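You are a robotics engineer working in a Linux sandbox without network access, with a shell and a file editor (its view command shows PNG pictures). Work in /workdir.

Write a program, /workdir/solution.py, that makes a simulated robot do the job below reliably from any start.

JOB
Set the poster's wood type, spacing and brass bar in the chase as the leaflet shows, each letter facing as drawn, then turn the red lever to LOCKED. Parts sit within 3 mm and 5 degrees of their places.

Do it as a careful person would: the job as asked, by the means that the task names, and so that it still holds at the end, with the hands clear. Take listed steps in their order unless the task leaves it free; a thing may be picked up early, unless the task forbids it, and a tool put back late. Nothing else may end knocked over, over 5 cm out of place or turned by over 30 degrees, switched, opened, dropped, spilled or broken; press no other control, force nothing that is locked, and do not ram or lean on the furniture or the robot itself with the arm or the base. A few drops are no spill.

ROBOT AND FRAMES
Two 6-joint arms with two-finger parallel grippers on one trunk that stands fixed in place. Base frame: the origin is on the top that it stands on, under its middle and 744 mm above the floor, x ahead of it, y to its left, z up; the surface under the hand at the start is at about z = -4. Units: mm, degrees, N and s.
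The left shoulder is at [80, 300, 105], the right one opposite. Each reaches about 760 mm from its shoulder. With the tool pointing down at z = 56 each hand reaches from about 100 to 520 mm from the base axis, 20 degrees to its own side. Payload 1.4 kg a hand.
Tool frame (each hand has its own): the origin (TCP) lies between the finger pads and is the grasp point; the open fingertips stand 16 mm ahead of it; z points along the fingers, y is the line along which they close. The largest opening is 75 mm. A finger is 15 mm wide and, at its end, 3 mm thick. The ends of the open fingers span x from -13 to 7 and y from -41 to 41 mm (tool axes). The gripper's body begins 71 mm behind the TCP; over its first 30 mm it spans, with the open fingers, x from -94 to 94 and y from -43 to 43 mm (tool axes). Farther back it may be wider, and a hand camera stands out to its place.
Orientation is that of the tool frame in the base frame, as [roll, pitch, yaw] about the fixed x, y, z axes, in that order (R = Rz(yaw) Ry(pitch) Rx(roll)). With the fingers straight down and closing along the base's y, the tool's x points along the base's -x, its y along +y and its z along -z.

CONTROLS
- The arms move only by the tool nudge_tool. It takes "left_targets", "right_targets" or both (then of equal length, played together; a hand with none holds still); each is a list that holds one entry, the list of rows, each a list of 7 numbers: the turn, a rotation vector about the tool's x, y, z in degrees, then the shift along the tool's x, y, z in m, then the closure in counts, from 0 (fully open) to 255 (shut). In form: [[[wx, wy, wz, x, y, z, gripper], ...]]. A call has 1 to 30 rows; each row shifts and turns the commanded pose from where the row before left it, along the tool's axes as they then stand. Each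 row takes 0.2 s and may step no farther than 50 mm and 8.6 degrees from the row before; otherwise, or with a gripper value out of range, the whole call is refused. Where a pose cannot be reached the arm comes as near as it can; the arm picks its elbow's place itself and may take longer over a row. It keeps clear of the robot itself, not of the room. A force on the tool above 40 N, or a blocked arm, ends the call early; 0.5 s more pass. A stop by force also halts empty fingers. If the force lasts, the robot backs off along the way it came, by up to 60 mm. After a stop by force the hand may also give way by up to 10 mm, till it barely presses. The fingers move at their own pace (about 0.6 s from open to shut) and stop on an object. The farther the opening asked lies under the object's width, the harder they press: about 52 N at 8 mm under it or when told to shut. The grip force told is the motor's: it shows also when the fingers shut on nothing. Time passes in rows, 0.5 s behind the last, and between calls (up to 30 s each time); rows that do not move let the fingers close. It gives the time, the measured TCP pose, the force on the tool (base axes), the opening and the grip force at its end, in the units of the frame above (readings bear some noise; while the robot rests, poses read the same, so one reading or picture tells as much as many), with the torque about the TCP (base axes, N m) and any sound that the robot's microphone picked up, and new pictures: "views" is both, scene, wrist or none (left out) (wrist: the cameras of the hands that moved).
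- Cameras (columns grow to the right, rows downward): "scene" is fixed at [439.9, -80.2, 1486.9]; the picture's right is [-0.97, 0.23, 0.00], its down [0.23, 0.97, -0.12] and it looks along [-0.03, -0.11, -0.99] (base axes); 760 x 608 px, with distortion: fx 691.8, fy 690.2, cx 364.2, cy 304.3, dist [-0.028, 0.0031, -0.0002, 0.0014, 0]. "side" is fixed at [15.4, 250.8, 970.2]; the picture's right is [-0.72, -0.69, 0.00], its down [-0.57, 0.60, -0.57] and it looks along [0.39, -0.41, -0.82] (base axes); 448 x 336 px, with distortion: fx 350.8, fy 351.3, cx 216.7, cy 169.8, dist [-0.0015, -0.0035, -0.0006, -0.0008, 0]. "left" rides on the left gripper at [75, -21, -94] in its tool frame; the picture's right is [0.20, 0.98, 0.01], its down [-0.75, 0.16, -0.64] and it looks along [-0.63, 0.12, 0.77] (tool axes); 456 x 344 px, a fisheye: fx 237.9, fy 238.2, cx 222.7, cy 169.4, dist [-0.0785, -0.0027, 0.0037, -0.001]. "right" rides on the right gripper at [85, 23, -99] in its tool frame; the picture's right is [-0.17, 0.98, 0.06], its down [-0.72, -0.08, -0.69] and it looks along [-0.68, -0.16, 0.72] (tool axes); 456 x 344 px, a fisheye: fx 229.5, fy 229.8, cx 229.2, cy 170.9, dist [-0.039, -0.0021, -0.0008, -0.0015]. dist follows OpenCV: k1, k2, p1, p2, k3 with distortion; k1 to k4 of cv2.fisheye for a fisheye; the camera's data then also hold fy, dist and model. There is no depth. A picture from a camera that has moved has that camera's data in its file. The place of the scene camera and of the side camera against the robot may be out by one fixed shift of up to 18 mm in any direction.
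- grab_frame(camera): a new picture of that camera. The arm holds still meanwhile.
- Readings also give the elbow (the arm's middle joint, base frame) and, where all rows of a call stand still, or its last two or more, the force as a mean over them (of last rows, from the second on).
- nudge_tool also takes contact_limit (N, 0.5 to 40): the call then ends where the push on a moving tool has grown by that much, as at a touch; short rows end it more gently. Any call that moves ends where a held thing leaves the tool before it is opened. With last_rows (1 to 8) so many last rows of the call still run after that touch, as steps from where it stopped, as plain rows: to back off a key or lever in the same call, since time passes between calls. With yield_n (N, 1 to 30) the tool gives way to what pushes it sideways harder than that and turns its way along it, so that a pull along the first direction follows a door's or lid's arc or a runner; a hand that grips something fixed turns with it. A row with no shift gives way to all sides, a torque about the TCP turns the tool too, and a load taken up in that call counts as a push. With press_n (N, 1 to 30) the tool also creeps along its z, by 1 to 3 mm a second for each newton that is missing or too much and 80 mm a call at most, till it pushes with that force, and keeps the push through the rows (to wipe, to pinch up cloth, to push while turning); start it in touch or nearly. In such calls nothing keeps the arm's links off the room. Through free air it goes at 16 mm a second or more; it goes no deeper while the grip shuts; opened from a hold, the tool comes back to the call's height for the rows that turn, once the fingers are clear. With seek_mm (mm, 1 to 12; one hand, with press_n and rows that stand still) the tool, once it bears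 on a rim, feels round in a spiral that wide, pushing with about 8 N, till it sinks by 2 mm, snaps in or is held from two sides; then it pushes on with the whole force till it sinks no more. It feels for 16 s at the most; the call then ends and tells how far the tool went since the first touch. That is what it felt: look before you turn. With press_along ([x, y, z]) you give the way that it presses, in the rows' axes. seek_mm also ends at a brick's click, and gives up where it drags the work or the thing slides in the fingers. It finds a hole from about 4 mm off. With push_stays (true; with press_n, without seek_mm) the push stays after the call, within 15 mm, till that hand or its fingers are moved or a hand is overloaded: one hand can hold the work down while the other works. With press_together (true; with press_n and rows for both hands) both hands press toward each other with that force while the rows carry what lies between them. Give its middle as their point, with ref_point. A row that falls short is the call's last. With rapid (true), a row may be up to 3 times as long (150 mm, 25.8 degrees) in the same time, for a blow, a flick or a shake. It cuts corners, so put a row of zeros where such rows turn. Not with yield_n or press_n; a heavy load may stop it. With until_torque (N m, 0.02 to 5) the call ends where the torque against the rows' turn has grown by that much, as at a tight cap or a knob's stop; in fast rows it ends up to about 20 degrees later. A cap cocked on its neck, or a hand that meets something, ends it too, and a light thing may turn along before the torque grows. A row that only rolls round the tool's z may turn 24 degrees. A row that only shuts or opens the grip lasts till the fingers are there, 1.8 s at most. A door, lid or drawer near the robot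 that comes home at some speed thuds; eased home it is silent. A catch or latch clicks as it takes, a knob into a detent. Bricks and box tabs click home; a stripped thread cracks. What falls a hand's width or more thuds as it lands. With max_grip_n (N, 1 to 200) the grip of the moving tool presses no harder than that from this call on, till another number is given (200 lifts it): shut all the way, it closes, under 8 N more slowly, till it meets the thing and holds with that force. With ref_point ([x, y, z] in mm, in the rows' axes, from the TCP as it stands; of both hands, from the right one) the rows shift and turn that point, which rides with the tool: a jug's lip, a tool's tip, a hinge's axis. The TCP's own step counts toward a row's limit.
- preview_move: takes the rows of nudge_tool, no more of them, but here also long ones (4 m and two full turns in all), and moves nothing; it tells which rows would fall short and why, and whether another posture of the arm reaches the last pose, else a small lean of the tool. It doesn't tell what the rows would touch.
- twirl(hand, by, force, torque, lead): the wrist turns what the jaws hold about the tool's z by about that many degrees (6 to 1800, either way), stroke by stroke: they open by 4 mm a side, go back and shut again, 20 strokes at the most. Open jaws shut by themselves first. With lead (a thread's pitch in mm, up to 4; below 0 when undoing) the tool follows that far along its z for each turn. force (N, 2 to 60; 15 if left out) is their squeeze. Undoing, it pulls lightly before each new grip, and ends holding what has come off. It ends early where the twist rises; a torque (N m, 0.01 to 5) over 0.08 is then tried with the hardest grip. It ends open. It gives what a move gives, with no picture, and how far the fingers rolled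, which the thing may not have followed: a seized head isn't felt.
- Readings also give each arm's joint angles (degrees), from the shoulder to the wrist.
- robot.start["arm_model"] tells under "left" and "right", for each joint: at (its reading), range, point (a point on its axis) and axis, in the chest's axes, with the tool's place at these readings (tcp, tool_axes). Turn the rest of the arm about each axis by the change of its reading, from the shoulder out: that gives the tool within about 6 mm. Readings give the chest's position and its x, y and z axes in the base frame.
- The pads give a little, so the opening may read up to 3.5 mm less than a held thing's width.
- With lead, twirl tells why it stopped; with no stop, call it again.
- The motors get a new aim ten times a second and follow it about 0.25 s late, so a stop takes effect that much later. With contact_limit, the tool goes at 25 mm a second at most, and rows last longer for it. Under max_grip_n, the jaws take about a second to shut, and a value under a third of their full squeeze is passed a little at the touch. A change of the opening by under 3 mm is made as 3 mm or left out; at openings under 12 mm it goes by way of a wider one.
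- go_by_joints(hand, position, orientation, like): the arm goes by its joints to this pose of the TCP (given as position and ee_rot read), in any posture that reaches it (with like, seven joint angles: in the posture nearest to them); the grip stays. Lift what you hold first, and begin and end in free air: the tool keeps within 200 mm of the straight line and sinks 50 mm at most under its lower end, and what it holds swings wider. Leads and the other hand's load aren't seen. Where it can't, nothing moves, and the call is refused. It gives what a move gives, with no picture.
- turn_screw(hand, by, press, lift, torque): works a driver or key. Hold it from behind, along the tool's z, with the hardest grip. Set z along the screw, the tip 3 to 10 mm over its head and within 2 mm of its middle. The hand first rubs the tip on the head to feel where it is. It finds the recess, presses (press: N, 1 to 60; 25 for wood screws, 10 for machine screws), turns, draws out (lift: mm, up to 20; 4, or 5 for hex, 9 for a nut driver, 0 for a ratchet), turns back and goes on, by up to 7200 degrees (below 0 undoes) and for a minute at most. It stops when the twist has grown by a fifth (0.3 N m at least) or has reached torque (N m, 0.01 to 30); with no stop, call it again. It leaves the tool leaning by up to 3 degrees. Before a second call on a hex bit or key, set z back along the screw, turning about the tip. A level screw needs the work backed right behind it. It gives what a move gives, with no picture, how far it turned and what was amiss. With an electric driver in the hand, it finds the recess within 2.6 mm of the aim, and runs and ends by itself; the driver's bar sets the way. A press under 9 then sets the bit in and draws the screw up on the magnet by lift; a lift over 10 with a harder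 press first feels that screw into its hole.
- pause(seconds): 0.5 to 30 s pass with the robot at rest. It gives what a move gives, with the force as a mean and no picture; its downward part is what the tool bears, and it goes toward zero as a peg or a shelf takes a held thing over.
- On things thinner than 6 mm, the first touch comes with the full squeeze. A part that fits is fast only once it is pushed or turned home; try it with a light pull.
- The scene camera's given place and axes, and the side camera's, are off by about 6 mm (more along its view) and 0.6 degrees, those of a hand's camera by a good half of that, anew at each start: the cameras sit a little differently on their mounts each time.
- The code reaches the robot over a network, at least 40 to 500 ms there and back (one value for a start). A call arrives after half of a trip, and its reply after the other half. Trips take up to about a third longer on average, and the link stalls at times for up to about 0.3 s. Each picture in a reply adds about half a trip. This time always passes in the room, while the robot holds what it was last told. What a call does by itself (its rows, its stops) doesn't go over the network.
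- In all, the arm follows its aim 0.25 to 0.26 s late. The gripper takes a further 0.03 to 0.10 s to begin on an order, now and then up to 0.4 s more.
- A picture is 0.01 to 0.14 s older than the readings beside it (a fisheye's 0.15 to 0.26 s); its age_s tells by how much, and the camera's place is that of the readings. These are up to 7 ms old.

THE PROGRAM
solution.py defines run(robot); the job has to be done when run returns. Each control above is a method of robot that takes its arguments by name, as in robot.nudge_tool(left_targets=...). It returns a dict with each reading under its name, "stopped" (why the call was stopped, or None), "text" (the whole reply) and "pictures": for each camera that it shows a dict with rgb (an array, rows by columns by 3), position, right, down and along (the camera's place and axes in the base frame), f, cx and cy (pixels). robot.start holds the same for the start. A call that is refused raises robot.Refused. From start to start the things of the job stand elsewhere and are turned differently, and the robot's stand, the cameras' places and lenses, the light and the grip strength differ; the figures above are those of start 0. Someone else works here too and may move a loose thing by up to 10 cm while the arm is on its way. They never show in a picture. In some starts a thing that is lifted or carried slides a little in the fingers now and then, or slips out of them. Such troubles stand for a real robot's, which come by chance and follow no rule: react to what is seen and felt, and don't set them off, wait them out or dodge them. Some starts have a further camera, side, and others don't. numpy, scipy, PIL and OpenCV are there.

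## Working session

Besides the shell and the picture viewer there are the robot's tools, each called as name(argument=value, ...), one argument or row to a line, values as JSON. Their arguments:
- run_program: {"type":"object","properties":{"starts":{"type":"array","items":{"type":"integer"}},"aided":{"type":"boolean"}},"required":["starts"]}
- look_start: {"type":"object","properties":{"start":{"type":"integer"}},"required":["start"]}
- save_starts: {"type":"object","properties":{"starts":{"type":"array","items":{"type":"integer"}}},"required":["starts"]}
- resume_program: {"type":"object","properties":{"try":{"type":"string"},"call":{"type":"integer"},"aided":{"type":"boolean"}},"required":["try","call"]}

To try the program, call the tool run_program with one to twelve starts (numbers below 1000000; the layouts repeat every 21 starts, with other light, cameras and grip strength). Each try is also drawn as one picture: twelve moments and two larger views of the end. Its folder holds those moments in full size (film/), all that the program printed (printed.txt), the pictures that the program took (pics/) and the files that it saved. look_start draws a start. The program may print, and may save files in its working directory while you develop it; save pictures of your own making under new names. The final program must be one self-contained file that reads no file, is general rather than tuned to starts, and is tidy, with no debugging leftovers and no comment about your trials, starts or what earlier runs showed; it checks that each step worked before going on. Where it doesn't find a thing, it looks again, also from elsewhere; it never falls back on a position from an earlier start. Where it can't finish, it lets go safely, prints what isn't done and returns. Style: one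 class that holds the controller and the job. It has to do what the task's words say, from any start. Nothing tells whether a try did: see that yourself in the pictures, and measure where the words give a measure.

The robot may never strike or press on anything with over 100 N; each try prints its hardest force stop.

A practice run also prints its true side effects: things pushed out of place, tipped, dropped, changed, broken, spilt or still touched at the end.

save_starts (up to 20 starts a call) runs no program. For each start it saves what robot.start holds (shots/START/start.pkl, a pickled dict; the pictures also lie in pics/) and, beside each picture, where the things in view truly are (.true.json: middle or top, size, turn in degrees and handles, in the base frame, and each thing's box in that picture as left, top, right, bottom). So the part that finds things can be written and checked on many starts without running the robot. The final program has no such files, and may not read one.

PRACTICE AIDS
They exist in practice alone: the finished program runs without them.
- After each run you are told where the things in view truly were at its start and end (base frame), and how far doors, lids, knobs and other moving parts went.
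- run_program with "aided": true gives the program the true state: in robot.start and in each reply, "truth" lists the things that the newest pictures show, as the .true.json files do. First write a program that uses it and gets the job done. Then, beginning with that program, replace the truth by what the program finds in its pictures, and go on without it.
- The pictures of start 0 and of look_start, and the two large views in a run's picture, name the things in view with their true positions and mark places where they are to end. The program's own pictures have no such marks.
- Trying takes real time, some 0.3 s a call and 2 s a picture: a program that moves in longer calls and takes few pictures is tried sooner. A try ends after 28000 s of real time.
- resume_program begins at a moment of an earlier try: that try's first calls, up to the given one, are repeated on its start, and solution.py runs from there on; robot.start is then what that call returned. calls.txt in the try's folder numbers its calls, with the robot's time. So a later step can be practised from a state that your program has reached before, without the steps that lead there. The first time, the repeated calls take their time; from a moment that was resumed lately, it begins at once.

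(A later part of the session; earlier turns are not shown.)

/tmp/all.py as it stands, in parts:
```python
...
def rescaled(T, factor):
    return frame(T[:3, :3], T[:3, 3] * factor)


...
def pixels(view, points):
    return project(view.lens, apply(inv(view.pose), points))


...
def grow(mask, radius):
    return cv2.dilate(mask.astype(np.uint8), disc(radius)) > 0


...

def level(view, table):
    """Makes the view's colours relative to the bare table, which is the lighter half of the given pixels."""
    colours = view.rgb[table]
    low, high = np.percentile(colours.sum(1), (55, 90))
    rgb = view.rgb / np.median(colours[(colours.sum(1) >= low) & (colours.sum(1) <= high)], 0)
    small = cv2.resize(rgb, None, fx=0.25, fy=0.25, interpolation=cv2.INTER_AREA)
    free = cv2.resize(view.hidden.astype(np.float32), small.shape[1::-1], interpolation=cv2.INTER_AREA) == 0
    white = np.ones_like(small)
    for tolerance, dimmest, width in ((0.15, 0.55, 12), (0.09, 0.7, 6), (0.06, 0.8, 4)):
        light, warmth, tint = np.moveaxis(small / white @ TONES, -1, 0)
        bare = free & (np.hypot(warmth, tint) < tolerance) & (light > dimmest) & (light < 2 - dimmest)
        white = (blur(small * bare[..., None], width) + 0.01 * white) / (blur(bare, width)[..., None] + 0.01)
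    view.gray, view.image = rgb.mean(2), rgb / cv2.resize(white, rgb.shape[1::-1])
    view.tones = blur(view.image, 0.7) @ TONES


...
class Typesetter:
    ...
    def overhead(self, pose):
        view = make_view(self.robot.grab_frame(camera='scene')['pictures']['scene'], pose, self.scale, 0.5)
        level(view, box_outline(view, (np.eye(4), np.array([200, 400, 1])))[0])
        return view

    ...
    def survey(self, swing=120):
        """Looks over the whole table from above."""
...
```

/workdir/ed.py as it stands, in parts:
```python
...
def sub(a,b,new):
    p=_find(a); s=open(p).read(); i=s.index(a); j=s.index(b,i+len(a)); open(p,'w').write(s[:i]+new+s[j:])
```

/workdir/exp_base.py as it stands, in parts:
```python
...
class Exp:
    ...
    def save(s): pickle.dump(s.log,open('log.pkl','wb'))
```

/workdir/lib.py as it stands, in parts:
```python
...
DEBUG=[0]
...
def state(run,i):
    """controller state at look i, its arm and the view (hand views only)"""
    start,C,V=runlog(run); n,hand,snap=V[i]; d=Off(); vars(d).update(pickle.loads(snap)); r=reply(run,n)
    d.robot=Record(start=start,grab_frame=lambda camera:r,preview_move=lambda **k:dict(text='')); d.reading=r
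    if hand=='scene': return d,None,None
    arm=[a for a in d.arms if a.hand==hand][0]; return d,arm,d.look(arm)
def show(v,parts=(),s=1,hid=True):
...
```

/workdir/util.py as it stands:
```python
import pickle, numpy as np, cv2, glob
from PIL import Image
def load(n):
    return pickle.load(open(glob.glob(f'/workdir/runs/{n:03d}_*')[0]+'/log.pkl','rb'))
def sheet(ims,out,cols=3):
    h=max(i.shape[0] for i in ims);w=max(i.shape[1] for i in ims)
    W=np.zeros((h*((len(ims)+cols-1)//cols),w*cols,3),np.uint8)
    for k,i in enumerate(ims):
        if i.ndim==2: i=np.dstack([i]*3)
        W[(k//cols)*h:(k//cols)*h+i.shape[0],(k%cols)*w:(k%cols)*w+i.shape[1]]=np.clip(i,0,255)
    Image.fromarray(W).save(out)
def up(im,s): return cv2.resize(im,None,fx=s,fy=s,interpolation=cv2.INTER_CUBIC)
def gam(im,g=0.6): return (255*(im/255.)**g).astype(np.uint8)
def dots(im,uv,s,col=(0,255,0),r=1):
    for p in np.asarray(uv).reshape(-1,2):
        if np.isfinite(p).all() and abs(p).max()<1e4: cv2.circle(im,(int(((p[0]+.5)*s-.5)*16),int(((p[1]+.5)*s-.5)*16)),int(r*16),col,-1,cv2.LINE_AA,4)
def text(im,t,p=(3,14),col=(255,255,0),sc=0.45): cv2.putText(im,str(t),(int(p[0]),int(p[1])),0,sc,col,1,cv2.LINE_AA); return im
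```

```bash
cd /workdir && sed -n 341,670p src/p6_job.py; cat src/p9_tail.py; cat dev.py; cat build.sh; cat lib.py
```

```text
    def let_go(self, arm, rest, gap):
        """Opens the fingers from a part that is down, and lifts the hand."""
        part = arm.load
        self.relax(arm)
        part.pose = rest
        part.pose, arm.load = self.grounded(self.tool(arm) @ part.seat, part), None
        self.loose.append(part)
        self.grip(arm, min(arm.width + 1 + 2 * gap, WIDEST))
        self.rise(arm, HOVER + 8)

    def put_down(self, arm, rest):
        part = arm.load
        self.travel(arm, shift(z=HOVER) @ rest @ inv(part.seat))
        self.sight_load(arm, self.look(arm))
        try:
            self.settle(arm, shift(z=8) @ rest @ inv(part.seat), within=3)
        except RuntimeError:
            self.places = self.places[norm(self.places - rest[:2, 3], axis=1) > 70]
            raise
        self.line(arm, shift(z=-7) @ rest @ inv(part.seat), pace=2, force=(0, 0, 0))
        self.let_go(arm, rest, 7)

    def height(self, arm):
        """How far the highest corner of the load's foot is over the bed."""
        return box_corners((self.tool(arm) @ arm.load.seat, self.box(arm.load)[1]))[:4, 2].max()

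    def squeeze_in(self, arm, slot, entry, touch, rest):
        """Slides a line's last piece off the top of the wall into the gap, with a wiggle if it hangs."""
        hold = inv(arm.load.seat)
        for push, wiggle in ((3, (0,)), (4, (2, -2, 0)), (5, (-3, 3, 0))):
            self.line(arm, entry @ hold, pace=3, force=(0, 0, 0))
            for angle in wiggle:
                self.line(arm, touch @ turn(z=angle * DEG) @ hold, pace=2, force=(0, push * slot.side, 0))
            self.line(arm, shift(z=-5) @ rest @ hold, pace=2, force=(0, 2.5 * slot.side, 0))
            if self.height(arm) < 4.5:
                return
            self.line(arm, shift(z=4) @ touch @ hold, force=(0, 0, 0))

    def insert(self, arm, slot):
        """Lays the held part in the chase, up against its neighbour."""
        part, (entry, touch, rest) = arm.load, self.way_in(slot)
        part.seat = max(self.seats(part.kind, part.seat), key=lambda seat: sum(
            self.admits(slot, arm, seat, gap) for gap in (-1, 1.5)))
        self.travel(arm, self.plain_ground(arm, shift(z=HOVER + rest[2, 3] - entry[2, 3]) @ entry @ inv(part.seat)))
        view, seat = self.look(arm), part.seat
        self.sight_chase(arm, view)
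        self.sight_load(arm, view)
        if part.seat is not seat and not self.admits(slot, arm, part.seat, -1):
            raise RuntimeError(f'the {part.kind} has slid too far in the fingers')
        hold, sideways = inv(part.seat), slot.side * (entry[1, 3] != touch[1, 3])
        self.settle(arm, shift(z=34 + rest[2, 3] - entry[2, 3]) @ entry @ hold, within=2)
        self.settle(arm, entry @ hold, within=1.2 if slot.last else 1.5)
        if slot.last and slot.before:
            self.squeeze_in(arm, slot, shift(z=-6) @ entry, shift(z=-6) @ touch, rest)
        else:
            if part.kind in STRIPS:
                self.line(arm, shift(z=-5) @ entry @ hold, pace=3, force=(0, 0, 0))
            if sideways:
                self.line(arm, touch @ hold, pace=2, force=(0, 3 * sideways, 0))
            self.line(arm, shift(z=-5) @ rest @ hold, pace=2, force=(0, 1.5 * sideways, 0))
        if self.height(arm) > (4.5 if slot.last else 7):
            raise RuntimeError(f'the {part.kind} does not go down')
        self.let_go(arm, rest, 4)
        slot.part = self.loose.pop()
        if sideways and slot.before:
            slot.before.part.pose[1, 3] = slot.before.pose[1, 3]
        if slot.last and part.kind not in GLYPH:
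            above = self.tool(arm)
            for side in (-slot.side, slot.side)[:2 - bool(slot.before)]:
                self.sweep(slot, side)
            self.travel(arm, above)
        arm.opening = WIDEST
        self.check(arm, self.look(arm), [slot])

    def sight_slots(self, arm, view, slots):
        """Sees where the parts of these slots lie; gives the first slot whose part seems to be missing."""
        sighted, view.doubt = self.sight_chase(arm, view), 0.5
        for slot in slots:
            fit = self.refit(view, slot.part)
            if fit and fit.shown > 0.5 and fit.misfit < 0.3:
                slot.part.pose = self.grounded(fit.pose, slot.part)
            elif sighted and fit and fit.shown > 0.6 and fit.misfit > 0.6:
                return slot
        return None

    def check(self, arm, view, slots):
        """Makes sure of the parts in these slots. From one that is missing on, they have to be set anew."""
        missing = self.sight_slots(arm, view, slots)
        for yaws in ((0, 30, 60), (-45, -75, 180)):
            missing = missing and self.sight_slots(*self.look_at(missing.part.pose[:3, 3], yaws), [missing])
        if missing:
            slots = list(itertools.dropwhile(lambda slot: slot is not missing, slots))
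            self.loose += [slot.part for slot in slots[1:]]
            for slot in slots:
                slot.part, slot.home = None, False
            self.take_in(view)
            raise RuntimeError(f'the {missing.kind} is not in its place')

    def carry(self, parts, slot=None):
        """Carries one of these parts to the slot or to a handier place; tells whether any could be taken."""
        for part in parts:
            plan = len(part.failed) < 3 and self.plan(part, slot)
            if plan:
                arm, grip, place = plan
                self.pick(arm, part, grip)
                self.rise(arm)
                if place is None:
                    self.insert(arm, slot)
                else:
                    self.put_down(arm, place)
                return True
        return False

    def make_room(self, part):
        """Carries a part's nearest neighbour away; tells whether there was one to take."""
        middle = part.pose[:3, 3]
        near = [other for other in self.loose if other is not part and box_distance(middle, self.box(other)) < 90]
        if near:
            self.places = self.places[norm(self.places - middle[:2], axis=1) > 160]
        return self.carry(sorted(near, key=lambda other: box_distance(middle, self.box(other))))

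    def slide(self, part):
        """Drags or shoves a part, or makes room first if that would not help; tells whether there was a way."""
        means, middle = [(self.plan_drag, self.drag), (self.plan_shove, self.shove)], part.pose[:3, 3]
        cramped = any(norm(self.from_foot(arm, middle)[:2]) < BODY_ZONE for arm in self.arms)
        for planner, action in means[::-1] if (cramped + len(part.failed) // 2) % 2 else means:
            plan = planner(part)
            if plan:
                arm, hold, step = plan
                now, then = self.unhandiness(part, [arm], np.array([middle, middle + step]))
                if then < now - 15 or not self.make_room(part):
                    action(part, arm, hold, step)
                return True
        return False

    def move(self, parts, slot=None):
        """Brings one of these parts to the slot, or else a step nearer to it."""
        part = parts[0]
        if self.carry(parts, slot) or any(map(self.slide, parts)) or part.sure and self.make_room(part):
            return
        part.failed.append(None)
        if len(part.failed) > 2:
            self.shun(part)
        else:
            self.inspect(*self.look_at(part.pose[:3, 3]), part)
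        raise RuntimeError(f'the {part.kind} cannot be taken')

    def poise(self, arm, tool):
        """Brings the shut fingertips down to a pose in or by the chase, from just over the type."""
        up = shift(z=22 * self.scale + 9 - apply(tool, finger_points(0))[..., 2].min())
        way = between(self.tool(arm), up @ tool)
        if norm(way[:3]) > 90 or norm(way[3:]) > 25 * DEG:
            self.travel(arm, shift(z=HOVER) @ tool)
        self.settle(arm, up @ tool, within=3.5)
        self.settle(arm, tool, within=3)
        return up

    def sweep(self, slot, side):
        """Runs the fingertips in over a side wall, just above a low part: an end that lies on the wall slides off."""
        part, step = slot.part, shift(y=-side * 42)
        spot = np.array([part.pose[0, 3], side * (INNER[1] * self.scale + 26), 2 * self.box(part)[1][2] + 5])
        if clearance(spot, [self.box(other) for other in self.loose]) < 10:
            return
        arm, tool = self.stance(spot, (np.pi / 2, -np.pi / 2), 0)
        self.poise(arm, tool)
        self.line(arm, step @ tool, pace=4, force=(0, 0, 0))
        if norm(apply(self.tool(arm), PAD) - apply(step @ tool, PAD)) > 10:
            self.loose.append(part)
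            slot.part = None
            raise RuntimeError(f'the {part.kind} is caught on the wall')
        self.rise(arm)

    def push(self, slot, across):
        """Pushes a part toward the far wall with the shut fingertips, which feel where it comes to rest."""
        part, half, edge = slot.part, self.box(slot.part)[1], INNER[1] * self.scale - 13
        spot = np.array([part.pose[0, 3] - half[1] - 10, np.clip(part.pose[1, 3] + across, -edge, edge), 6])
        if clearance(np.linspace(spot, spot + (20, 0, 0), 5), self.lever_boxes()[1:]) < 12:
            spot[2] = CAM_TOP * self.scale + 3.5
        arm, tool = self.stance(spot, (np.pi / 2, -np.pi / 2), 0)
        up = self.poise(arm, tool)
        length = slot.pose[0, 3] - half[1] - 2 - spot[0]
        self.line(arm, shift(length) @ tool, pace=4, force=(4, 0, 0))
        gone = (apply(self.tool(arm), PAD) - apply(tool, PAD))[0]
        if gone < length + 6:
            part.pose[0, 3] = slot.pose[0, 3] + min(gone - length, 0)
            gone -= 6
            self.line(arm, shift(gone) @ tool, pace=3)
        self.line(arm, shift(gone) @ up @ tool)

    def push_home(self, line):
        for slot in line:
            for across in () if slot.home else (35, -35) if slot.kind in STRIPS else (0,):
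                self.push(slot, across * self.scale)
        self.check(*self.look_at(line[0].pose[:3, 3] * (1, 0, 0), (0, 30, -30, 180)), line)
        for slot in line:
            miss = between(slot.pose, slot.part.pose)
            slot.home = abs(miss[1]) < 3.5 and abs(wrap(miss[5], np.pi)) < 5 * DEG

    def sight_lever(self):
        arm, view = self.look_at(apply(self.lever_pose(self.lever), (20 * self.scale, 0, 0)))
        self.sight_chase(arm, view, 3)
        angles = np.arange(90, 275) * DEG
        spokes = np.linspace(16, 32, 9)[:, None, None] * np.c_[np.cos(angles), np.sin(angles)]
        rgb = sample(view.image, pixels(view, at_height(PIVOT + spokes, LEVER_TOP - 4) * self.scale))
        red = ((rgb[..., 0] - rgb[..., 1]) / (rgb.sum(2) + 0.1)).mean(0)
        if red.max() < 0.08:
            raise RuntimeError('the lever is not in sight')
        self.lever = np.average(angles, weights=np.maximum(red - red.max() / 2, 0))

    def turn_lever(self):
        """Grips the lever and turns it toward LOCKED, harder where it resists, as far as its stop."""
        self.sight_lever()
        angles, best = np.arange(self.lever, LOCKED + 20 * DEG, 10 * DEG), (1, None, None)
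        for tilt, arm, side in itertools.product(TILTS, self.arms, (np.pi, 0)):
            hold = shift(26 * self.scale, 0, 10.5 * self.scale) @ turn(z=side) @ upright(tilt)
            span = len(list(itertools.takewhile(lambda a: self.reaches(arm, self.lever_pose(a) @ hold, 22), angles)))
            best = max(best, (span, arm, hold), key=lambda option: option[0])
        span, arm, hold = best
        if arm is None:
            raise RuntimeError('the lever is out of reach')
        tool = self.lever_pose(self.lever) @ hold
        arm.opening = 22
        self.travel(arm, shift(z=HOVER) @ tool)
        self.settle(arm, shift(z=15) @ tool, within=2.5)
        self.settle(arm, tool)
        self.grip(arm, 0)
        effort = 0
        while effort <= (3 if self.lever > LOCKED - 8 * DEG else 12) and self.lever < angles[span - 1] - 5 * DEG:
            before, goal = self.lever, min(self.lever + 15 * DEG, angles[span - 1])
            self.line(arm, self.lever_pose(goal) @ hold, force=effort * self.lever_pose(before)[:3, 1],
                      torque=(0, 0, 25 * effort))
            pad = apply(self.tool(arm) @ inv(hold), (26 * self.scale, 0, 14 * self.scale))[:2] - PIVOT * self.scale
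            self.lever = np.arctan2(pad[1], pad[0]) % (2 * np.pi)
            say('LEVER', self.lever / DEG, yaw_of(self.tool(arm) @ inv(hold)) % (2 * np.pi) / DEG, norm(pad), effort)
            effort += 3 * (self.lever - before < 3 * DEG)
        self.relax(arm)
        self.grip(arm, 22)
        self.rise(arm)
        self.sight_lever()
        self.locked = self.lever > LOCKED - (6 if effort > 3 else 2) * DEG

    # ----------------------------------------------------------------- job

    def recover(self):
        """Gets the hands empty and up after a step that went wrong."""
        for arm in self.arms:
            if arm.parked:
                continue
            self.relax(arm)
            lost = arm.load and arm.width < arm.load.width - 6
            if lost:
                arm.load = None
            if not arm.load and arm.opening == 0 and arm.width > 3:
                self.grip(arm, min(arm.width + 10, WIDEST))
            self.rise(arm)
            if arm.load:
                hold = inv(arm.load.seat)
                place = next((pose for pose in self.free_places(arm.load, [arm]) if self.reaches(arm, pose @ hold, WIDEST)), None)
                if place is None:
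                    raise RuntimeError(f'there is no place to lay the {arm.load.kind}')
                self.put_down(arm, place)
            if lost:
                self.survey()

    def next_step(self):
        strays = [part for part in self.loose if (np.abs(part.pose[:2, 3]) < INNER * self.scale).all()]
        if strays:
            return self.move(strays)
        for line in self.lines:
            for slot in line:
                if not slot.part:
                    return self.move(self.find(slot.kind), slot)
            if not all(slot.home for slot in line):
                return self.push_home(line)
        return self.turn_lever()

    def progress(self):
        return sum(bool(slot.part) + slot.home for slot in self.slots)

    def work(self):
        best, tries, trouble = 0, 0, None
        while not self.locked:
            try:
                if trouble:
                    self.recover()
                trouble = None
                self.next_step()
            except (RuntimeError, self.robot.Refused) as error:
                trouble = error
                say('TROUBLE', error)
            best, tries = (self.progress(), 0) if self.progress() > best else (best, tries + 1)
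            if tries > 19:
                raise RuntimeError(trouble or 'a step does not succeed')

    def give_up_load(self, arm):
        """Lowers the load where the hand is until it bears on something, and lets go."""
        for _ in range(30):
            goal = shift(z=-8) @ self.tool(arm)
            self.line(arm, goal, pace=2, force=(0, 0, 0))
            if self.tool(arm)[2, 3] - goal[2, 3] > 6:
                break
        self.let_go(arm, arm.load.pose, 7)

    def run(self):
        try:
            self.find_workplace()
            self.lay_out()
            self.survey()
            self.work()
        except (RuntimeError, self.robot.Refused) as error:
            undone = ', '.join(slot.kind for slot in self.slots if not slot.home) if self.slots else 'all parts'
            print(f'Stopped: {error}. Not set: {undone or "none"}. The lever is not locked.')
        with contextlib.suppress(RuntimeError, self.robot.Refused):
            self.recover()
        for arm in self.arms:
            with contextlib.suppress(RuntimeError, self.robot.Refused):
                if arm.load:
                    self.give_up_load(arm)
                self.park(arm)



def run(robot):
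    Typesetter(robot).run()


# ===================== development hooks (not part of the final program)
import pickle, time, traceback
DEBUG = None; T0 = time.time()
np.set_printoptions(suppress=True, linewidth=200, precision=2)
LOG = open('log.txt', 'w'); VIEWS = []; CALLS = []
def say(*a): print(len(CALLS), *a, file=LOG, flush=True)
def P(T): return '(%.1f %.1f %.1f y%.1f t%.1f)' % (*T[:3, 3], yaw_of(T) / DEG, np.arccos(min(abs(T[2, 2]), 1)) / DEG)
class Tap:
    def __init__(s, r): s.r = r; s.start = r.start; s.Refused = r.Refused; s.t = 0
    def __getattr__(s, n):
        def f(**k):
            if time.time() - T0 > 3000: raise SystemError('dev time limit')
            t = time.time(); out = getattr(s.r, n)(**k); s.t += time.time() - t
            CALLS.append((n, k, out)); return out
        return f
def snapshot(s):
    return pickle.dumps({k: v for k, v in vars(s).items() if k not in ('robot', 'reading')})
_fe = fit_edges
def fit_edges(view, camera, edges, sigma, reaches):
    f = _fe(view, camera, edges, sigma, reaches); d = between(camera, f.pose)
    say('   edges', edges.__name__, f.hits, '%.2f' % f.share, d[:3], d[3:] / DEG); return f
class Dev(Typesetter):
    def send(s, arm, poses, views='none'):
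        g = arm.goal
        try: super().send(arm, poses, views)
        finally: say('      mv', arm.hand[0], len(poses), 'T' if s.touching else '', P(s.tool(arm)), s.tool(arm)[:3, 3] - s.posture(arm, g)[0][:3, 3], 'dq', (arm.q - g) / DEG, 'bias [] e%.0f' % (arm.q[2] / DEG), 'w', arm.width, s.reading[arm.hand + '_ft_force'], s.reading['stopped'] or '', *[l for l in s.reading['text'].split('\n') if not l.startswith(('left_', 'right_', 'chest', 't:', 'left joints', 'right joints', 'truth'))]); s.touching = True
    touching = True
    def follow(s, arm, path, touching=False):
        s.touching = touching; super().follow(arm, path, touching)
    def look(s, arm):
        v = super().look(arm); VIEWS.append((len(CALLS), arm.hand, snapshot(s))); say('  look', len(VIEWS) - 1, arm.hand); return v
    def overhead(s, pose):
        v = super().overhead(pose); VIEWS.append((len(CALLS), 'scene', snapshot(s))); say('  look', len(VIEWS) - 1, 'scene'); return v
    def calibrate(s, arm, d):
        super().calibrate(arm, d); say('  cal', arm.hand, len(arm.sightings), arm.errors[:3], arm.errors[3:] / DEG, '%.4f' % s.scale)
    def take_in(s, view, *a, **k):
        old = list(s.loose); r = super().take_in(view, *a, **k)
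        say('  take_in', len(s.loose), 'gone', *[p.kind + P(p.pose) for p in old if not any(p is o for o in s.loose)], 'new', *[p.kind + P(p.pose) for p in s.loose if not any(p is o for o in old)]); return r
    def refit(s, view, part):
        f = super().refit(view, part); say('   refit', part.kind, F(f, part.pose)); return f
    def inspect(s, arm, view, part):
        super().inspect(arm, view, part); say(' INSPECT', part.kind, P(part.pose), 'fix', s.tool(arm)[:3, 3] - (inv(arm.fix) @ s.tool(arm))[:3, 3])
    def plan(s, part, slot=None):
        t = time.time(); r = super().plan(part, slot)
        say('PLAN', part.kind, P(part.pose), r and (r[0].hand, r[1].side, r[1].skew, r[1].tilt, '%.1f' % r[1].cost, r[1].seat[:3, 3], r[2] is not None and P(r[2])), '%.1fs' % (time.time() - t), 't', s.reading['t']); return r
    def plan_shove(s, part):
        t = time.time(); r = super().plan_shove(part)
        say('SHOVE', part.kind, P(part.pose), r and (r[0].hand, s.from_foot(r[0], part.pose[:3, 3]), P(part.pose @ r[1]), r[2]), '%.1fs' % (time.time() - t)); return r
    def plan_drag(s, part):
        t = time.time(); r = super().plan_drag(part)
        say('DRAG', part.kind, P(part.pose), r and (r[0].hand, r[1].side, r[1].skew, r[1].tilt, r[2]), '%.1fs' % (time.time() - t)); return r
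    def sight_lever(s):
        super().sight_lever(); say('SEEN', s.lever / DEG)
    def make_room(s, part):
        say('ROOM', part.kind); return super().make_room(part)
    def sight_load(s, arm, view):
        seat = arm.load.seat
        try: return super().sight_load(arm, view)
        finally: say(' LOAD' if seat is arm.load.seat else ' SLID', arm.load.kind, between(seat, arm.load.seat) / (1, 1, 1, DEG, DEG, DEG), 'w %.1f' % (arm.width - arm.load.width))
    def let_go(s, arm, rest, *a):
        d = between(rest, s.tool(arm) @ arm.load.seat); say(' DOWN', arm.load.kind, d[:3], d[3:] / DEG); super().let_go(arm, rest, *a)
    def push(s, slot, *a):
        s.felt = None; super().push(slot, *a); say(' PUSHED', slot.kind, '%.1f' % (s.felt[0] - slot.pose[0, 3] + s.box(slot.part)[1][1] + 2), 'z %.1f' % s.felt[2])
    def line(s, arm, tool, **k):
        super().line(arm, tool, **k)
        if k.get('force') is not None: s.felt = apply(s.tool(arm), PAD); s.felt[2] -= apply(tool, PAD)[2]
def F(f, T):
    if f is None: return 'none'
    d = between(T, f.pose); return '%s %s mis %.2f hue %.2f shown %.2f %s' % (d[:3], d[3:] / DEG, f.misfit, f.hue_misfit, f.shown, 'ok' if plausible(f) else 'BAD')
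_fp, LAST = fit_part, [None]
def fit_part(*a, **k):
    LAST[0] = _fp(*a, **k); return LAST[0]
def run(robot):
    t = time.time(); tap = Tap(robot); d = Dev(tap)
    try: job(d)
    except Exception: say(traceback.format_exc()); print(traceback.format_exc()[-600:])
    say('time %.0f in calls %.0f sim %s' % (time.time() - t, tap.t, d.reading['t']))
    for n, k, out in CALLS:
        for p in out.get('pictures', {}).values(): p['rgb'] = cv2.imencode('.png', p['rgb'])[1]
    pickle.dump((robot.start, CALLS, VIEWS), open('log.pkl', 'wb'))
def job(d): d.run()
#!/bin/bash
cd /workdir; cat src/p*.py dev.py "$@" > solution.py; python3 -m py_compile solution.py
python3 chk.py
import glob
_s=''.join(open(_f).read() for _f in sorted(glob.glob('/workdir/src/p*.py'))); open('/tmp/all.py','w').write(_s); exec(compile(_s,'/tmp/all.py','exec')); say=print
from util import load,sheet,up,gam,dots,text,pickle
np.set_printoptions(suppress=True,linewidth=200,precision=2)
SCALE={0:1.143,1:1.044,2:1.028,3:1.12,4:.982,5:1.029,6:1.143,7:1.081,8:.994,9:1.093,10:1.071}
DEBUG=[0]
def P(T): return '(%.1f %.1f %.1f y%.1f t%.1f)' % (*T[:3, 3], yaw_of(T) / DEG, np.arccos(min(abs(T[2, 2]), 1)) / DEG)
_R={}
def runlog(run):
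    if run not in _R: _R.clear(); _R[run]=pickle.load(open(f'/workdir/runs/{run}/log.pkl','rb'))
    return _R[run]
def reply(run,n):
    out=dict(runlog(run)[1][n-1][2]); out['pictures']={k:{**p,'rgb':cv2.imdecode(p['rgb'],1)} for k,p in out.get('pictures',{}).items()}; return out
class Off(Typesetter):
    def __init__(s): pass
    def follow(s,*a,**k): pass
    def send(s,*a,**k): pass
    def park(s,*a,**k): pass
def state(run,i):
    """controller state at look i, its arm and the view (hand views only)"""
    start,C,V=runlog(run); n,hand,snap=V[i]; d=Off(); vars(d).update(pickle.loads(snap)); r=reply(run,n)
    d.robot=Record(start=start,grab_frame=lambda camera:r,preview_move=lambda **k:dict(text='')); d.reading=r
    if hand=='scene': return d,None,None
    arm=[a for a in d.arms if a.hand==hand][0]; return d,arm,d.look(arm)
def show(v,parts=(),s=1,hid=True):
    im=np.clip(v.image*190,0,255).astype(np.uint8)
    if hid: im[v.hidden]=im[v.hidden]*[.6,.8,.6]+[0,30,0]
    im=up(im,s) if s!=1 else im
    for p in parts:
        c=box_corners((p.pose,HALF[p.kind]*v.scale)); uv=(pixels(v,dense(c[4:],6))+.5)*s-.5
        cv2.polylines(im,[(uv*16).astype(np.int32)],True,(0,0,255),1,cv2.LINE_AA,4); text(im,p.kind[:3],uv.max(0),(255,0,0))
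    return im
```

```bash
cd /workdir && cat src/p1_geometry.py src/p3_cards.py; cat t_p.py t_sur.py fin.py t_i.py ed.py; ls shots | tr '\n' ' '; ls shots/200 shots/200/pics
```

```text
# ---------------------------------------------------------------- geometry


def rot(vector):
    return cv2.Rodrigues(np.asarray(vector, float).reshape(3, 1))[0]


def rotvec(R):
    return Rotation.from_matrix(R).as_rotvec()


def frame(R=None, p=(0, 0, 0)):
    T = np.eye(4)
    if R is not None:
        T[:3, :3] = R
    T[:3, 3] = p
    return T


def shift(x=0, y=0, z=0):
    return frame(None, (x, y, z))


def turn(x=0, y=0, z=0):
    return frame(rot((x, y, z)))


def twist(x):
    return frame(rot(x[3:6]), x[:3])


def inv(T):
    return frame(T[:3, :3].T, -T[:3, :3].T @ T[:3, 3])


def rescaled(T, factor):
    return frame(T[:3, :3], T[:3, 3] * factor)


def apply(T, points):
    return np.asarray(points, float) @ T[:3, :3].T + T[:3, 3]


def between(A, B):
    """The shift and the turn that lead from A to B, in A's axes."""
    D = inv(A) @ B
    return np.r_[D[:3, 3], rotvec(D[:3, :3])]


def wrap(angle, period=2 * np.pi):
    return (angle + period / 2) % period - period / 2


def yaw_of(T):
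    return np.arctan2(-T[0, 1], T[1, 1])


def axes_frame(axes, position):
    U, _, V = np.linalg.svd(np.array(axes, float).T)
    return frame(U @ V, position)


def at_height(xy, z):
    xy = np.asarray(xy, float)
    return np.concatenate([xy, np.full(xy.shape[:-1] + (1,), z)], -1)


def dense(ring, n):
    """A closed ring of points with each side cut into n."""
    t = np.arange(n)[:, None] / n
    return (ring[:, None] * (1 - t) + np.roll(ring, -1, 0)[:, None] * t).reshape(-1, 3)


def box_distance(points, box):
    """Distance of points from a box (pose of its middle, half sizes); negative inside."""
    pose, half = box
    d = np.abs((points - pose[:3, 3]) @ pose[:3, :3]) - half
    return norm(np.maximum(d, 0), axis=-1) + np.minimum(d.max(-1), 0)


# -------------------------------------------------------------- kinematics


def make_chain(start, hand):
    model = start['arm_model'][hand]
    chest = axes_frame(start['chest axes'], start['chest position'])
    axis = np.array(model['axis'], float)[JOINTS] @ chest[:3, :3].T
    return Record(at=np.radians(model['at'])[JOINTS], range=np.radians(model['range'])[JOINTS],
                  point=apply(chest, np.array(model['point'], float)[JOINTS]),
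                  axis=axis / norm(axis, axis=1)[:, None],
                  tool=chest @ axes_frame(model['tool_axes'], model['tcp']))


def links(chain, q):
    """The tool's pose, and a point and the axis of each joint."""
    R, p = np.eye(3), np.zeros(3)
    points, axes = np.zeros((6, 3)), np.zeros((6, 3))
    for j in range(6):
        points[j], axes[j] = R @ chain.point[j] + p, R @ chain.axis[j]
        R = R @ rot(chain.axis[j] * (q[j] - chain.at[j]))
        p = points[j] - R @ chain.point[j]
    return frame(R, p) @ chain.tool, points, axes


def forward(chain, q):
    return links(chain, q)[0]


def in_range(chain, q, margin=0.005):
    return np.clip(q, chain.range[:, 0] + margin, chain.range[:, 1] - margin)


def inverse(chain, goal, seed=None):
    """Joint angles for a tool pose, near the seed or else with the elbow up; None if there are none."""
    if seed is None:
        wrist = apply(goal, WRIST) - chain.point[0]
        bearing, sense = np.arctan2(wrist[1], wrist[0]), np.sign(chain.axis[0][2])
        seed = [sense * bearing, 0.35, 1.5, 1.2, np.pi / 2, sense * wrap(bearing - yaw_of(goal))]
    q, weight = np.array(seed, float), np.array([1, 1, 1, 200, 200, 200.0])
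    for _ in range(20):
        T, points, axes = links(chain, q)
        error = weight * np.r_[goal[:3, 3] - T[:3, 3], rotvec(goal[:3, :3] @ T[:3, :3].T)]
        if np.abs(error).max() < 1e-2:
            q[5] = wrap(q[5])
            return q
        J = np.vstack([np.cross(axes, T[:3, 3] - points).T, axes.T]) * weight[:, None]
        step = np.linalg.solve(J.T @ J + np.eye(6), J.T @ error)
        q += step * min(1, 0.5 / np.abs(step).max())
    return None


# ----------------------------------------------------------------- cameras


def project(lens, P):
    """Pixels of points given in the camera's frame."""
    k = lens['dist']
    if lens['model'] == 'fisheye':
        r = np.hypot(P[..., 0], P[..., 1]) + 1e-12
        t = np.minimum(np.arctan2(r, P[..., 2]), 1.5)
        gain = t * np.polyval([*k[3::-1], 1], t * t) / r
        x, y = P[..., 0] * gain, P[..., 1] * gain
    else:
        z = np.maximum(P[..., 2], np.hypot(P[..., 0], P[..., 1]) / 1.5 + 1e-6)
        x, y = distort(k, P[..., 0] / z, P[..., 1] / z)
    return np.stack([lens['f'] * x + lens['cx'], lens['fy'] * y + lens['cy']], -1)


def distort(k, a, b):
    r2 = a * a + b * b
    gain = 1 + r2 * (k[0] + r2 * (k[1] + r2 * k[4]))
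    return (a * gain + 2 * k[2] * a * b + k[3] * (r2 + 2 * a * a),
            b * gain + k[2] * (r2 + 2 * b * b) + 2 * k[3] * a * b)


def rays(lens, uv):
    """Directions of pixels, in the camera's frame."""
    uv, k = np.asarray(uv, float), lens['dist']
    x, y = (uv[..., 0] - lens['cx']) / lens['f'], (uv[..., 1] - lens['cy']) / lens['fy']
    if lens['model'] == 'fisheye':
        t = d = np.hypot(x, y) + 1e-12
        for _ in range(10):
            t = np.minimum(d / np.polyval([*k[3::-1], 1], t * t), 1.5)
        return np.stack([x * np.sin(t) / d, y * np.sin(t) / d, np.cos(t)], -1)
    a, b = x, y
    for _ in range(8):
        u, v = distort(k, a, b)
        a, b = a + x - u, b + y - v
    d = np.stack([a, b, np.ones_like(a)], -1)
    return d / norm(d, axis=-1, keepdims=True)


def pixels(view, points):
    return project(view.lens, apply(inv(view.pose), points))


def on_plane(view, uv, z):
    """Where pixels meet the level plane at z; far away for those that look up."""
    d = rays(view.lens, uv) @ view.pose[:3, :3].T
    return view.pose[:3, 3] + d * ((z - view.pose[2, 3]) / np.minimum(d[..., 2], -1e-3))[..., None]


def sample(image, uv, border=0):
    uv = np.asarray(uv, np.float32)
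    return cv2.remap(image, uv[..., 0], uv[..., 1], cv2.INTER_LINEAR, borderValue=(border,) * 4)


def blur(image, sigma):
    return cv2.GaussianBlur(np.asarray(image, np.float32), (0, 0), sigma)


def disc(radius):
    return cv2.getStructuringElement(cv2.MORPH_ELLIPSE, (2 * int(radius) + 1,) * 2)


def grow(mask, radius):
    return cv2.dilate(mask.astype(np.uint8), disc(radius)) > 0


def find_cards(view):
    """The leaning cards in an overhead view, as boxes."""
    step = 6
    gray = np.where(view.hidden, 0.65, np.clip(blur(view.gray, 1), 0.45, 0.8)).astype(np.float32)
    rise, across = np.meshgrid(np.arange(-24, 372, step), np.arange(-900, 900, step), indexing='ij')
    plane = np.stack([0 * rise, across, rise], -1)
    patterns = []
    for (k, (width, height, patches)), size in itertools.product(enumerate(CARDS), np.arange(0.76, 1.13, 0.04)):
        middle = int(size * width / 2 / step)
        a, b = np.meshgrid(np.arange(-middle, middle + 1) * step / size, rise[rise[:, 0] < size * height, 0] / size)
        dark = np.any([(np.abs(a - x) < w / 2) & (np.abs(b - y) < h / 2) for x, y, w, h in patches], 0)
        patterns.append((k, middle, np.array([3, size * width / 2, size * height / 2]), blur(~dark, 0.7)))
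    best = {}
    for x, yaw in itertools.product(range(40, 360, 7), np.arange(-24, 25, 3) * DEG):
        foot = turn(z=yaw) @ shift(x) @ turn(y=CARD_LEAN)
        face = sample(gray, pixels(view, apply(foot, plane)), 0.65)
        for k, middle, half, pattern in patterns:
            score = cv2.matchTemplate(face[:len(pattern)], pattern, cv2.TM_CCOEFF_NORMED)[0]
            if score.max() > best.get(k, [0.4])[0]:
                best[k] = (score.max(), (foot @ shift(0, across[0, score.argmax() + middle], half[2]), half))
    return [box for _, box in best.values()]


def box_corners(box):
    pose, half = box
    return apply(pose, np.vstack([at_height(CORNERS, -1), at_height(CORNERS, 1)]) * half)


from lib import *
from PIL import Image
d,_,_=state('024_start113',65); v=d.overhead(rescaled(d.scene,d.scale))
m=box_outline(v,(np.eye(4),np.array([200,400,1])))[0]; c=v.rgb[m]; print(np.percentile(c,(10,30,50,70,90),axis=0))
Image.fromarray(np.hstack([v.rgb.astype(np.uint8),show(v)])).save('v/a.png')
from lib import *
import sys,collections
want=collections.Counter(k for l in FORME for k in l)
for f in sorted(glob.glob('runs/02[0-3]_*/log.pkl'))[int(sys.argv[1])::2]:
    run=f.split('/')[1]; start,C,V=runlog(run)
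    i=[k for k,v in enumerate(V) if v[1]=='scene' and k>3][0]
    old=pickle.loads(V[i+1][2])['loose']
    d,_,_=state(run,i); d.survey(); del DEBUG[1:]
    o,n=(collections.Counter(p.kind for p in l) for l in (old,d.loose))
    print(run,'old miss',list((want-o).elements()),'extra',list((o-want).elements()),'| new miss',list((want-n).elements()),'extra',list((n-want).elements()),flush=True)
# last hand picture of each try, rectified onto the chase, with the slots drawn
from lib import *
import sys
ims=[]
for r in sorted(glob.glob('runs/'+sys.argv[1]+'*')):
    run=r[5:]
    if len(sys.argv)>2 and run.split('start')[1] not in sys.argv[2:]: continue
    V=runlog(run)[2]; i=max(k for k in range(len(V)) if V[k][1]!='scene'); d,arm,v=state(run,i); d.sight_chase(arm,v)
    im,_=top_view(v,v.image,20*d.scale,(132*d.scale,96*d.scale),0.6*d.scale)
    ims.append(text(np.ascontiguousarray(np.clip(im[::-1,::-1]*190,0,255).astype(np.uint8))[:440,:320].copy(),run))
sheet(ims,'v/a.png',min(5,len(ims)))
from lib import *
from PIL import Image
import sys
run=sys.argv[1].replace('_','_start'); ims=[]
for i in map(int,sys.argv[2:]):
    d,arm,v=state(run,i); im=show(v,d.loose,1,False); text(im,str(i),(5,15),(255,0,0)); ims.append(im)
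while len(ims)%3: ims.append(ims[0]*0)
Image.fromarray(np.vstack([np.hstack(ims[k:k+3]) for k in range(0,len(ims),3)])).save('v/a.png')
import glob
def _find(a):
    hits=[p for p in sorted(glob.glob('/workdir/src/p*.py'))+['/workdir/dev.py'] if a in open(p).read()]
    assert hits,('NOT FOUND',a); return hits[0]
def rep(a,new):
    p=_find(a); s=open(p).read(); assert s.count(a)==1,('MANY',a); open(p,'w').write(s.replace(a,new))
def sub(a,b,new):
    p=_find(a); s=open(p).read(); i=s.index(a); j=s.index(b,i+len(a)); open(p,'w').write(s[:i]+new+s[j:])
0 1 10 2 200 201 202 203 204 205 206 207 208 209 21 210 211 212 213 214 215 216 217 218 219 22 220 221 222 223 224 225 226 227 228 229 23 230 231 232 233 234 235 236 237 238 239 24 25 26 27 28 29 3 30 31 4 42 43 44 45 46 47 48 49 5 50 51 52 6 63 64 65 66 67 68 69 7 70 71 8 9 shots/200:
pics
start.pkl

shots/200/pics:
000_left.json
000_left.png
000_left.true.json
000_right.json
000_right.png
000_right.true.json
000_scene.json
000_scene.png
000_scene.true.json
000_side.json
000_side.png
000_side.true.json
```

```bash
cd /workdir && export OMP_NUM_THREADS=1 && cat > t_clip.py <<'E'
import pickle,glob,numpy as np
for d in sorted(glob.glob('shots/*'),key=lambda s:int(s[6:])):
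    s=pickle.load(open(d+'/start.pkl','rb'))
    out=[]
    for c in ('scene','left','right'):
        rgb=np.asarray(s['pictures'][c]['rgb'])
        h,w,_=rgb.shape
        x=rgb[h//4:3*h//4,w//4:3*w//4].reshape(-1,3) if c=='scene' else rgb[:h//2].reshape(-1,3)
        sm=x.astype(int).sum(1); lo,hi=np.percentile(sm,(55,90)); t=x[(sm>=lo)&(sm<=hi)]
        out.append('%s %s clip %.2f'%(c[0],np.median(t,0).astype(int),(x.max(1)>=252).mean()))
    if any(float(o.split()[-1])>0.05 for o in out): print(d[6:],*out,sep=' | ')
E
python3 t_clip.py; python3 t_p.py
```

```text
5 | s [190 169 147] clip 0.00 | l [253 200 176] clip 0.30 | r [232 216 189] clip 0.07
42 | s [203 175 172] clip 0.06 | l [161 158 152] clip 0.00 | r [146 146 128] clip 0.00
49 | s [242 240 237] clip 0.08 | l [207 204 199] clip 0.00 | r [232 233 227] clip 0.00
50 | s [186 168 149] clip 0.00 | l [218 179 173] clip 0.00 | r [242 226 203] clip 0.18
52 | s [255 255 255] clip 0.60 | l [172 167 151] clip 0.00 | r [201 187 185] clip 0.00
202 | s [233 234 212] clip 0.11 | l [225 212 209] clip 0.06 | r [230 227 201] clip 0.02
213 | s [193 181 160] clip 0.00 | l [229 209 197] clip 0.06 | r [225 224 206] clip 0.02
215 | s [204 204 156] clip 0.00 | l [254 253 211] clip 0.39 | r [199 196 168] clip 0.00
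216 | s [197 193 175] clip 0.00 | l [239 216 197] clip 0.12 | r [197 184 164] clip 0.00
217 | s [252 229 209] clip 0.28 | l [238 217 199] clip 0.06 | r [255 241 211] clip 0.60
222 | s [176 175 147] clip 0.00 | l [241 224 202] clip 0.17 | r [198 184 175] clip 0.00
226 | s [226 221 201] clip 0.08 | l [187 181 160] clip 0.00 | r [176 162 147] clip 0.00
228 | s [254 241 217] clip 0.34 | l [247 227 219] clip 0.14 | r [255 238 226] clip 0.41
232 | s [218 216 188] clip 0.00 | l [213 201 203] clip 0.00 | r [244 231 200] clip 0.20
234 | s [243 229 190] clip 0.14 | l [227 213 206] clip 0.00 | r [195 204 188] clip 0.00
[[206. 172. 134.]
 [254. 235. 215.]
 [255. 251. 230.]
 [255. 255. 240.]
 [255. 255. 248.]]
```

View /workdir/v/a.png

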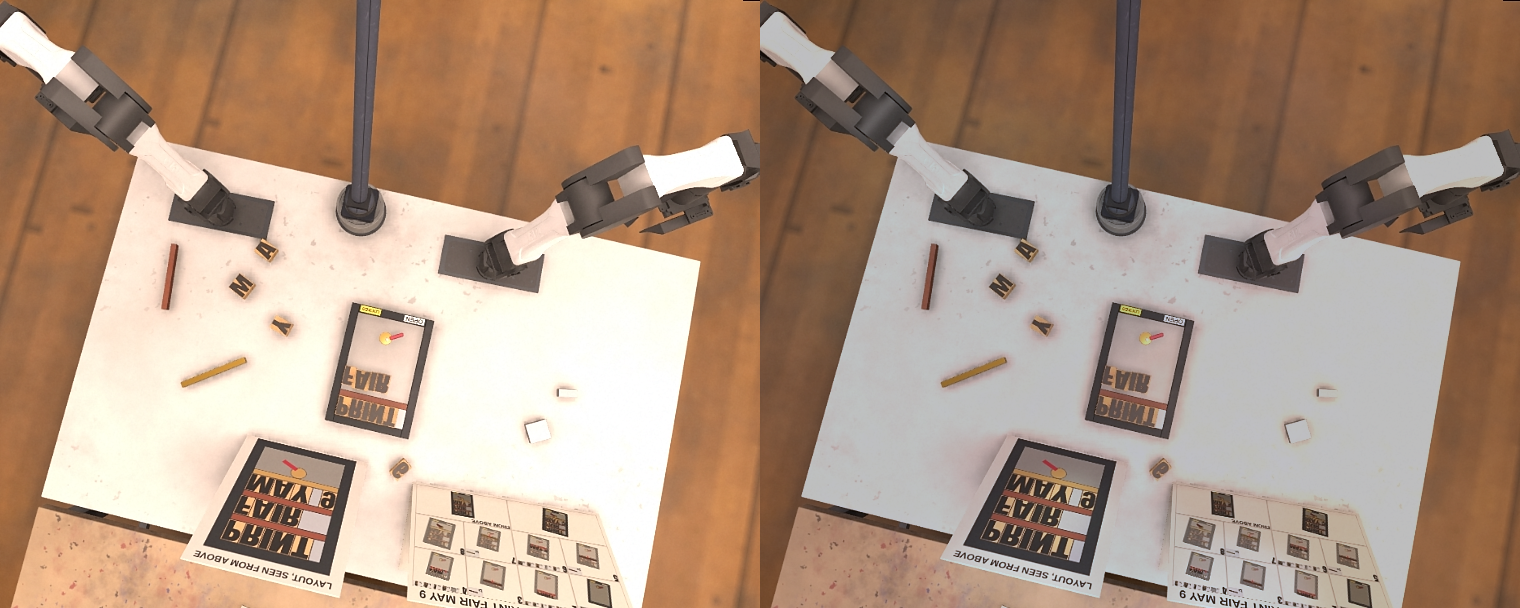

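```bash
cd /workdir && export OMP_NUM_THREADS=1 && cp -r src old/src_024 && python3 - <<'E'
from ed import *
sub('def level(view, table):','    small = cv2.resize(rgb','''def lighter(colours, least):
    """The typical colour among the lighter ones, from that percentile up."""
    low, high = np.percentile(colours.sum(1), (least, 75 + least / 4))
    return np.median(colours[(colours.sum(1) >= low) & (colours.sum(1) <= high)], 0)


def level(view, table):
    """Makes the view's colours relative to the bare table, which is the lighter half of the given pixels. A channel
    that is burnt out tells nothing of the hue, and is taken to be as light as the lightest."""
    burnt = view.rgb > 251
    sound = table & ~grow(burnt.any(2), 1)
    rgb = view.rgb / lighter(view.rgb[sound], 90 - 35 * sound.sum() / table.sum())
    rgb = np.where(burnt, rgb.max(2, keepdims=True), rgb)
    rgb /= lighter(rgb[table], 55)
''')
E
cat > t_p.py <<'E'
from lib import *
from PIL import Image
import time
ims=[]
for i in (15,65):
    d,_,_=state('024_start113',i); t=time.time(); d.loose=[]; d.survey(); print(time.time()-t,len(DEBUG),[p.kind for p in d.loose]); del DEBUG[1:]
    v=d.overhead(rescaled(d.scene,d.scale)); ims.append(show(v,d.loose))
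Image.fromarray(np.hstack(ims)).save('v/a.png')
E
python3 t_p.py
```

```text
37.319631814956665 32 ['bar', 'reglet', 'reglet', 'F', 'Y', 'T', 'A', 'M', 'A', '9', 'N', 'R', 'I', 'N', 'P', 'I', 'wide', 'narrow', 'narrow']
13.099800825119019 22 ['bar', 'reglet', 'Y', 'A', 'M', '9', 'wide', 'narrow']
```

View /workdir/v/a.png

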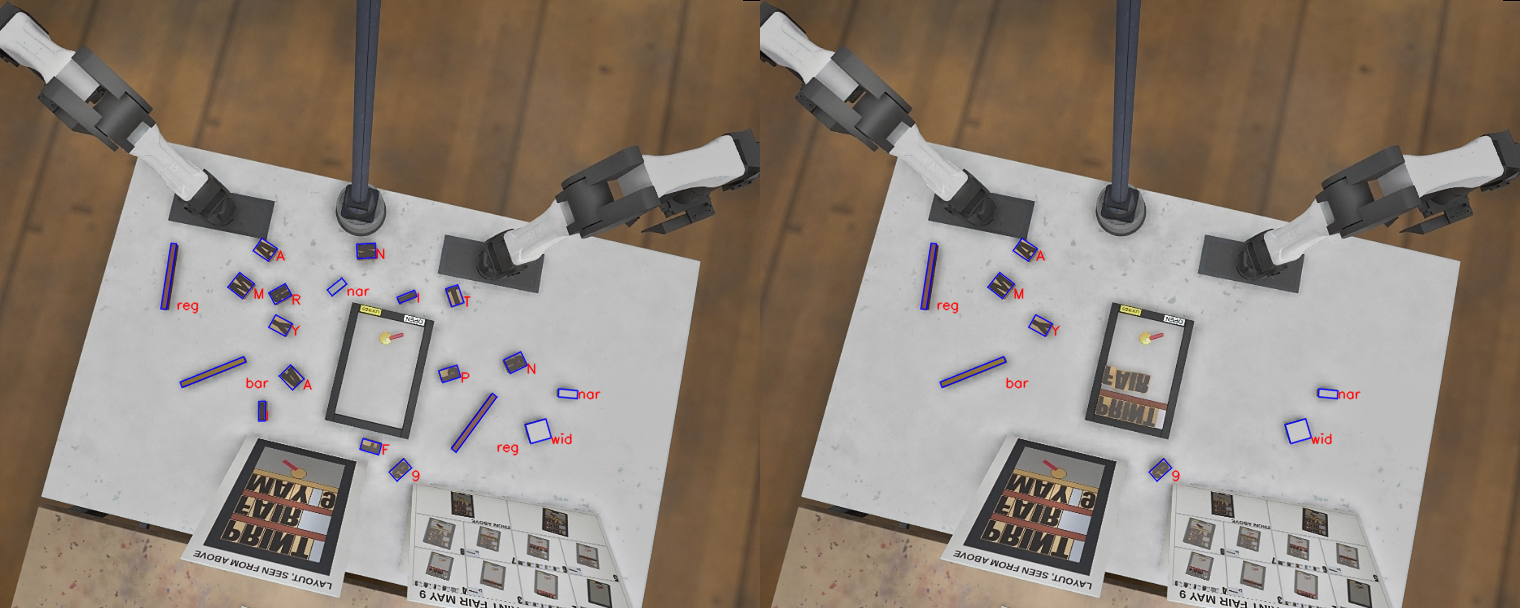

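```bash
cd /workdir && export OMP_NUM_THREADS=1 && grep -H SEEN runs/024_*/log.txt | awk '{print $1,$3}' | tr '\n' ';' | sed 's/runs\/024_start//g; s/\/log.txt:[0-9]*//g'; python3 fin.py 024; cp v/a.png v/b.png; python3 t_i.py 024_121 27 30 32
```

```text
114 120.93287445593536;114 238.80548474639335;115 122.3882128471706;115 239.70085743043703;116 122.33413765799979;116 239.15356594576988;117 122.7279730948547;117 239.41381263813577;118 120.6217648243139;118 237.92522678204324;118 237.7671114801912;118 239.68399262628623;119 123.30221829021885;119 239.01520610563225;120 120.55728019464759;120 238.77693116039558;122 121.07500317454452;122 239.17907398078256;124 121.02447633742122;124 239.43257160895286;125 121.94126253949658;125 239.6298272926076;
```

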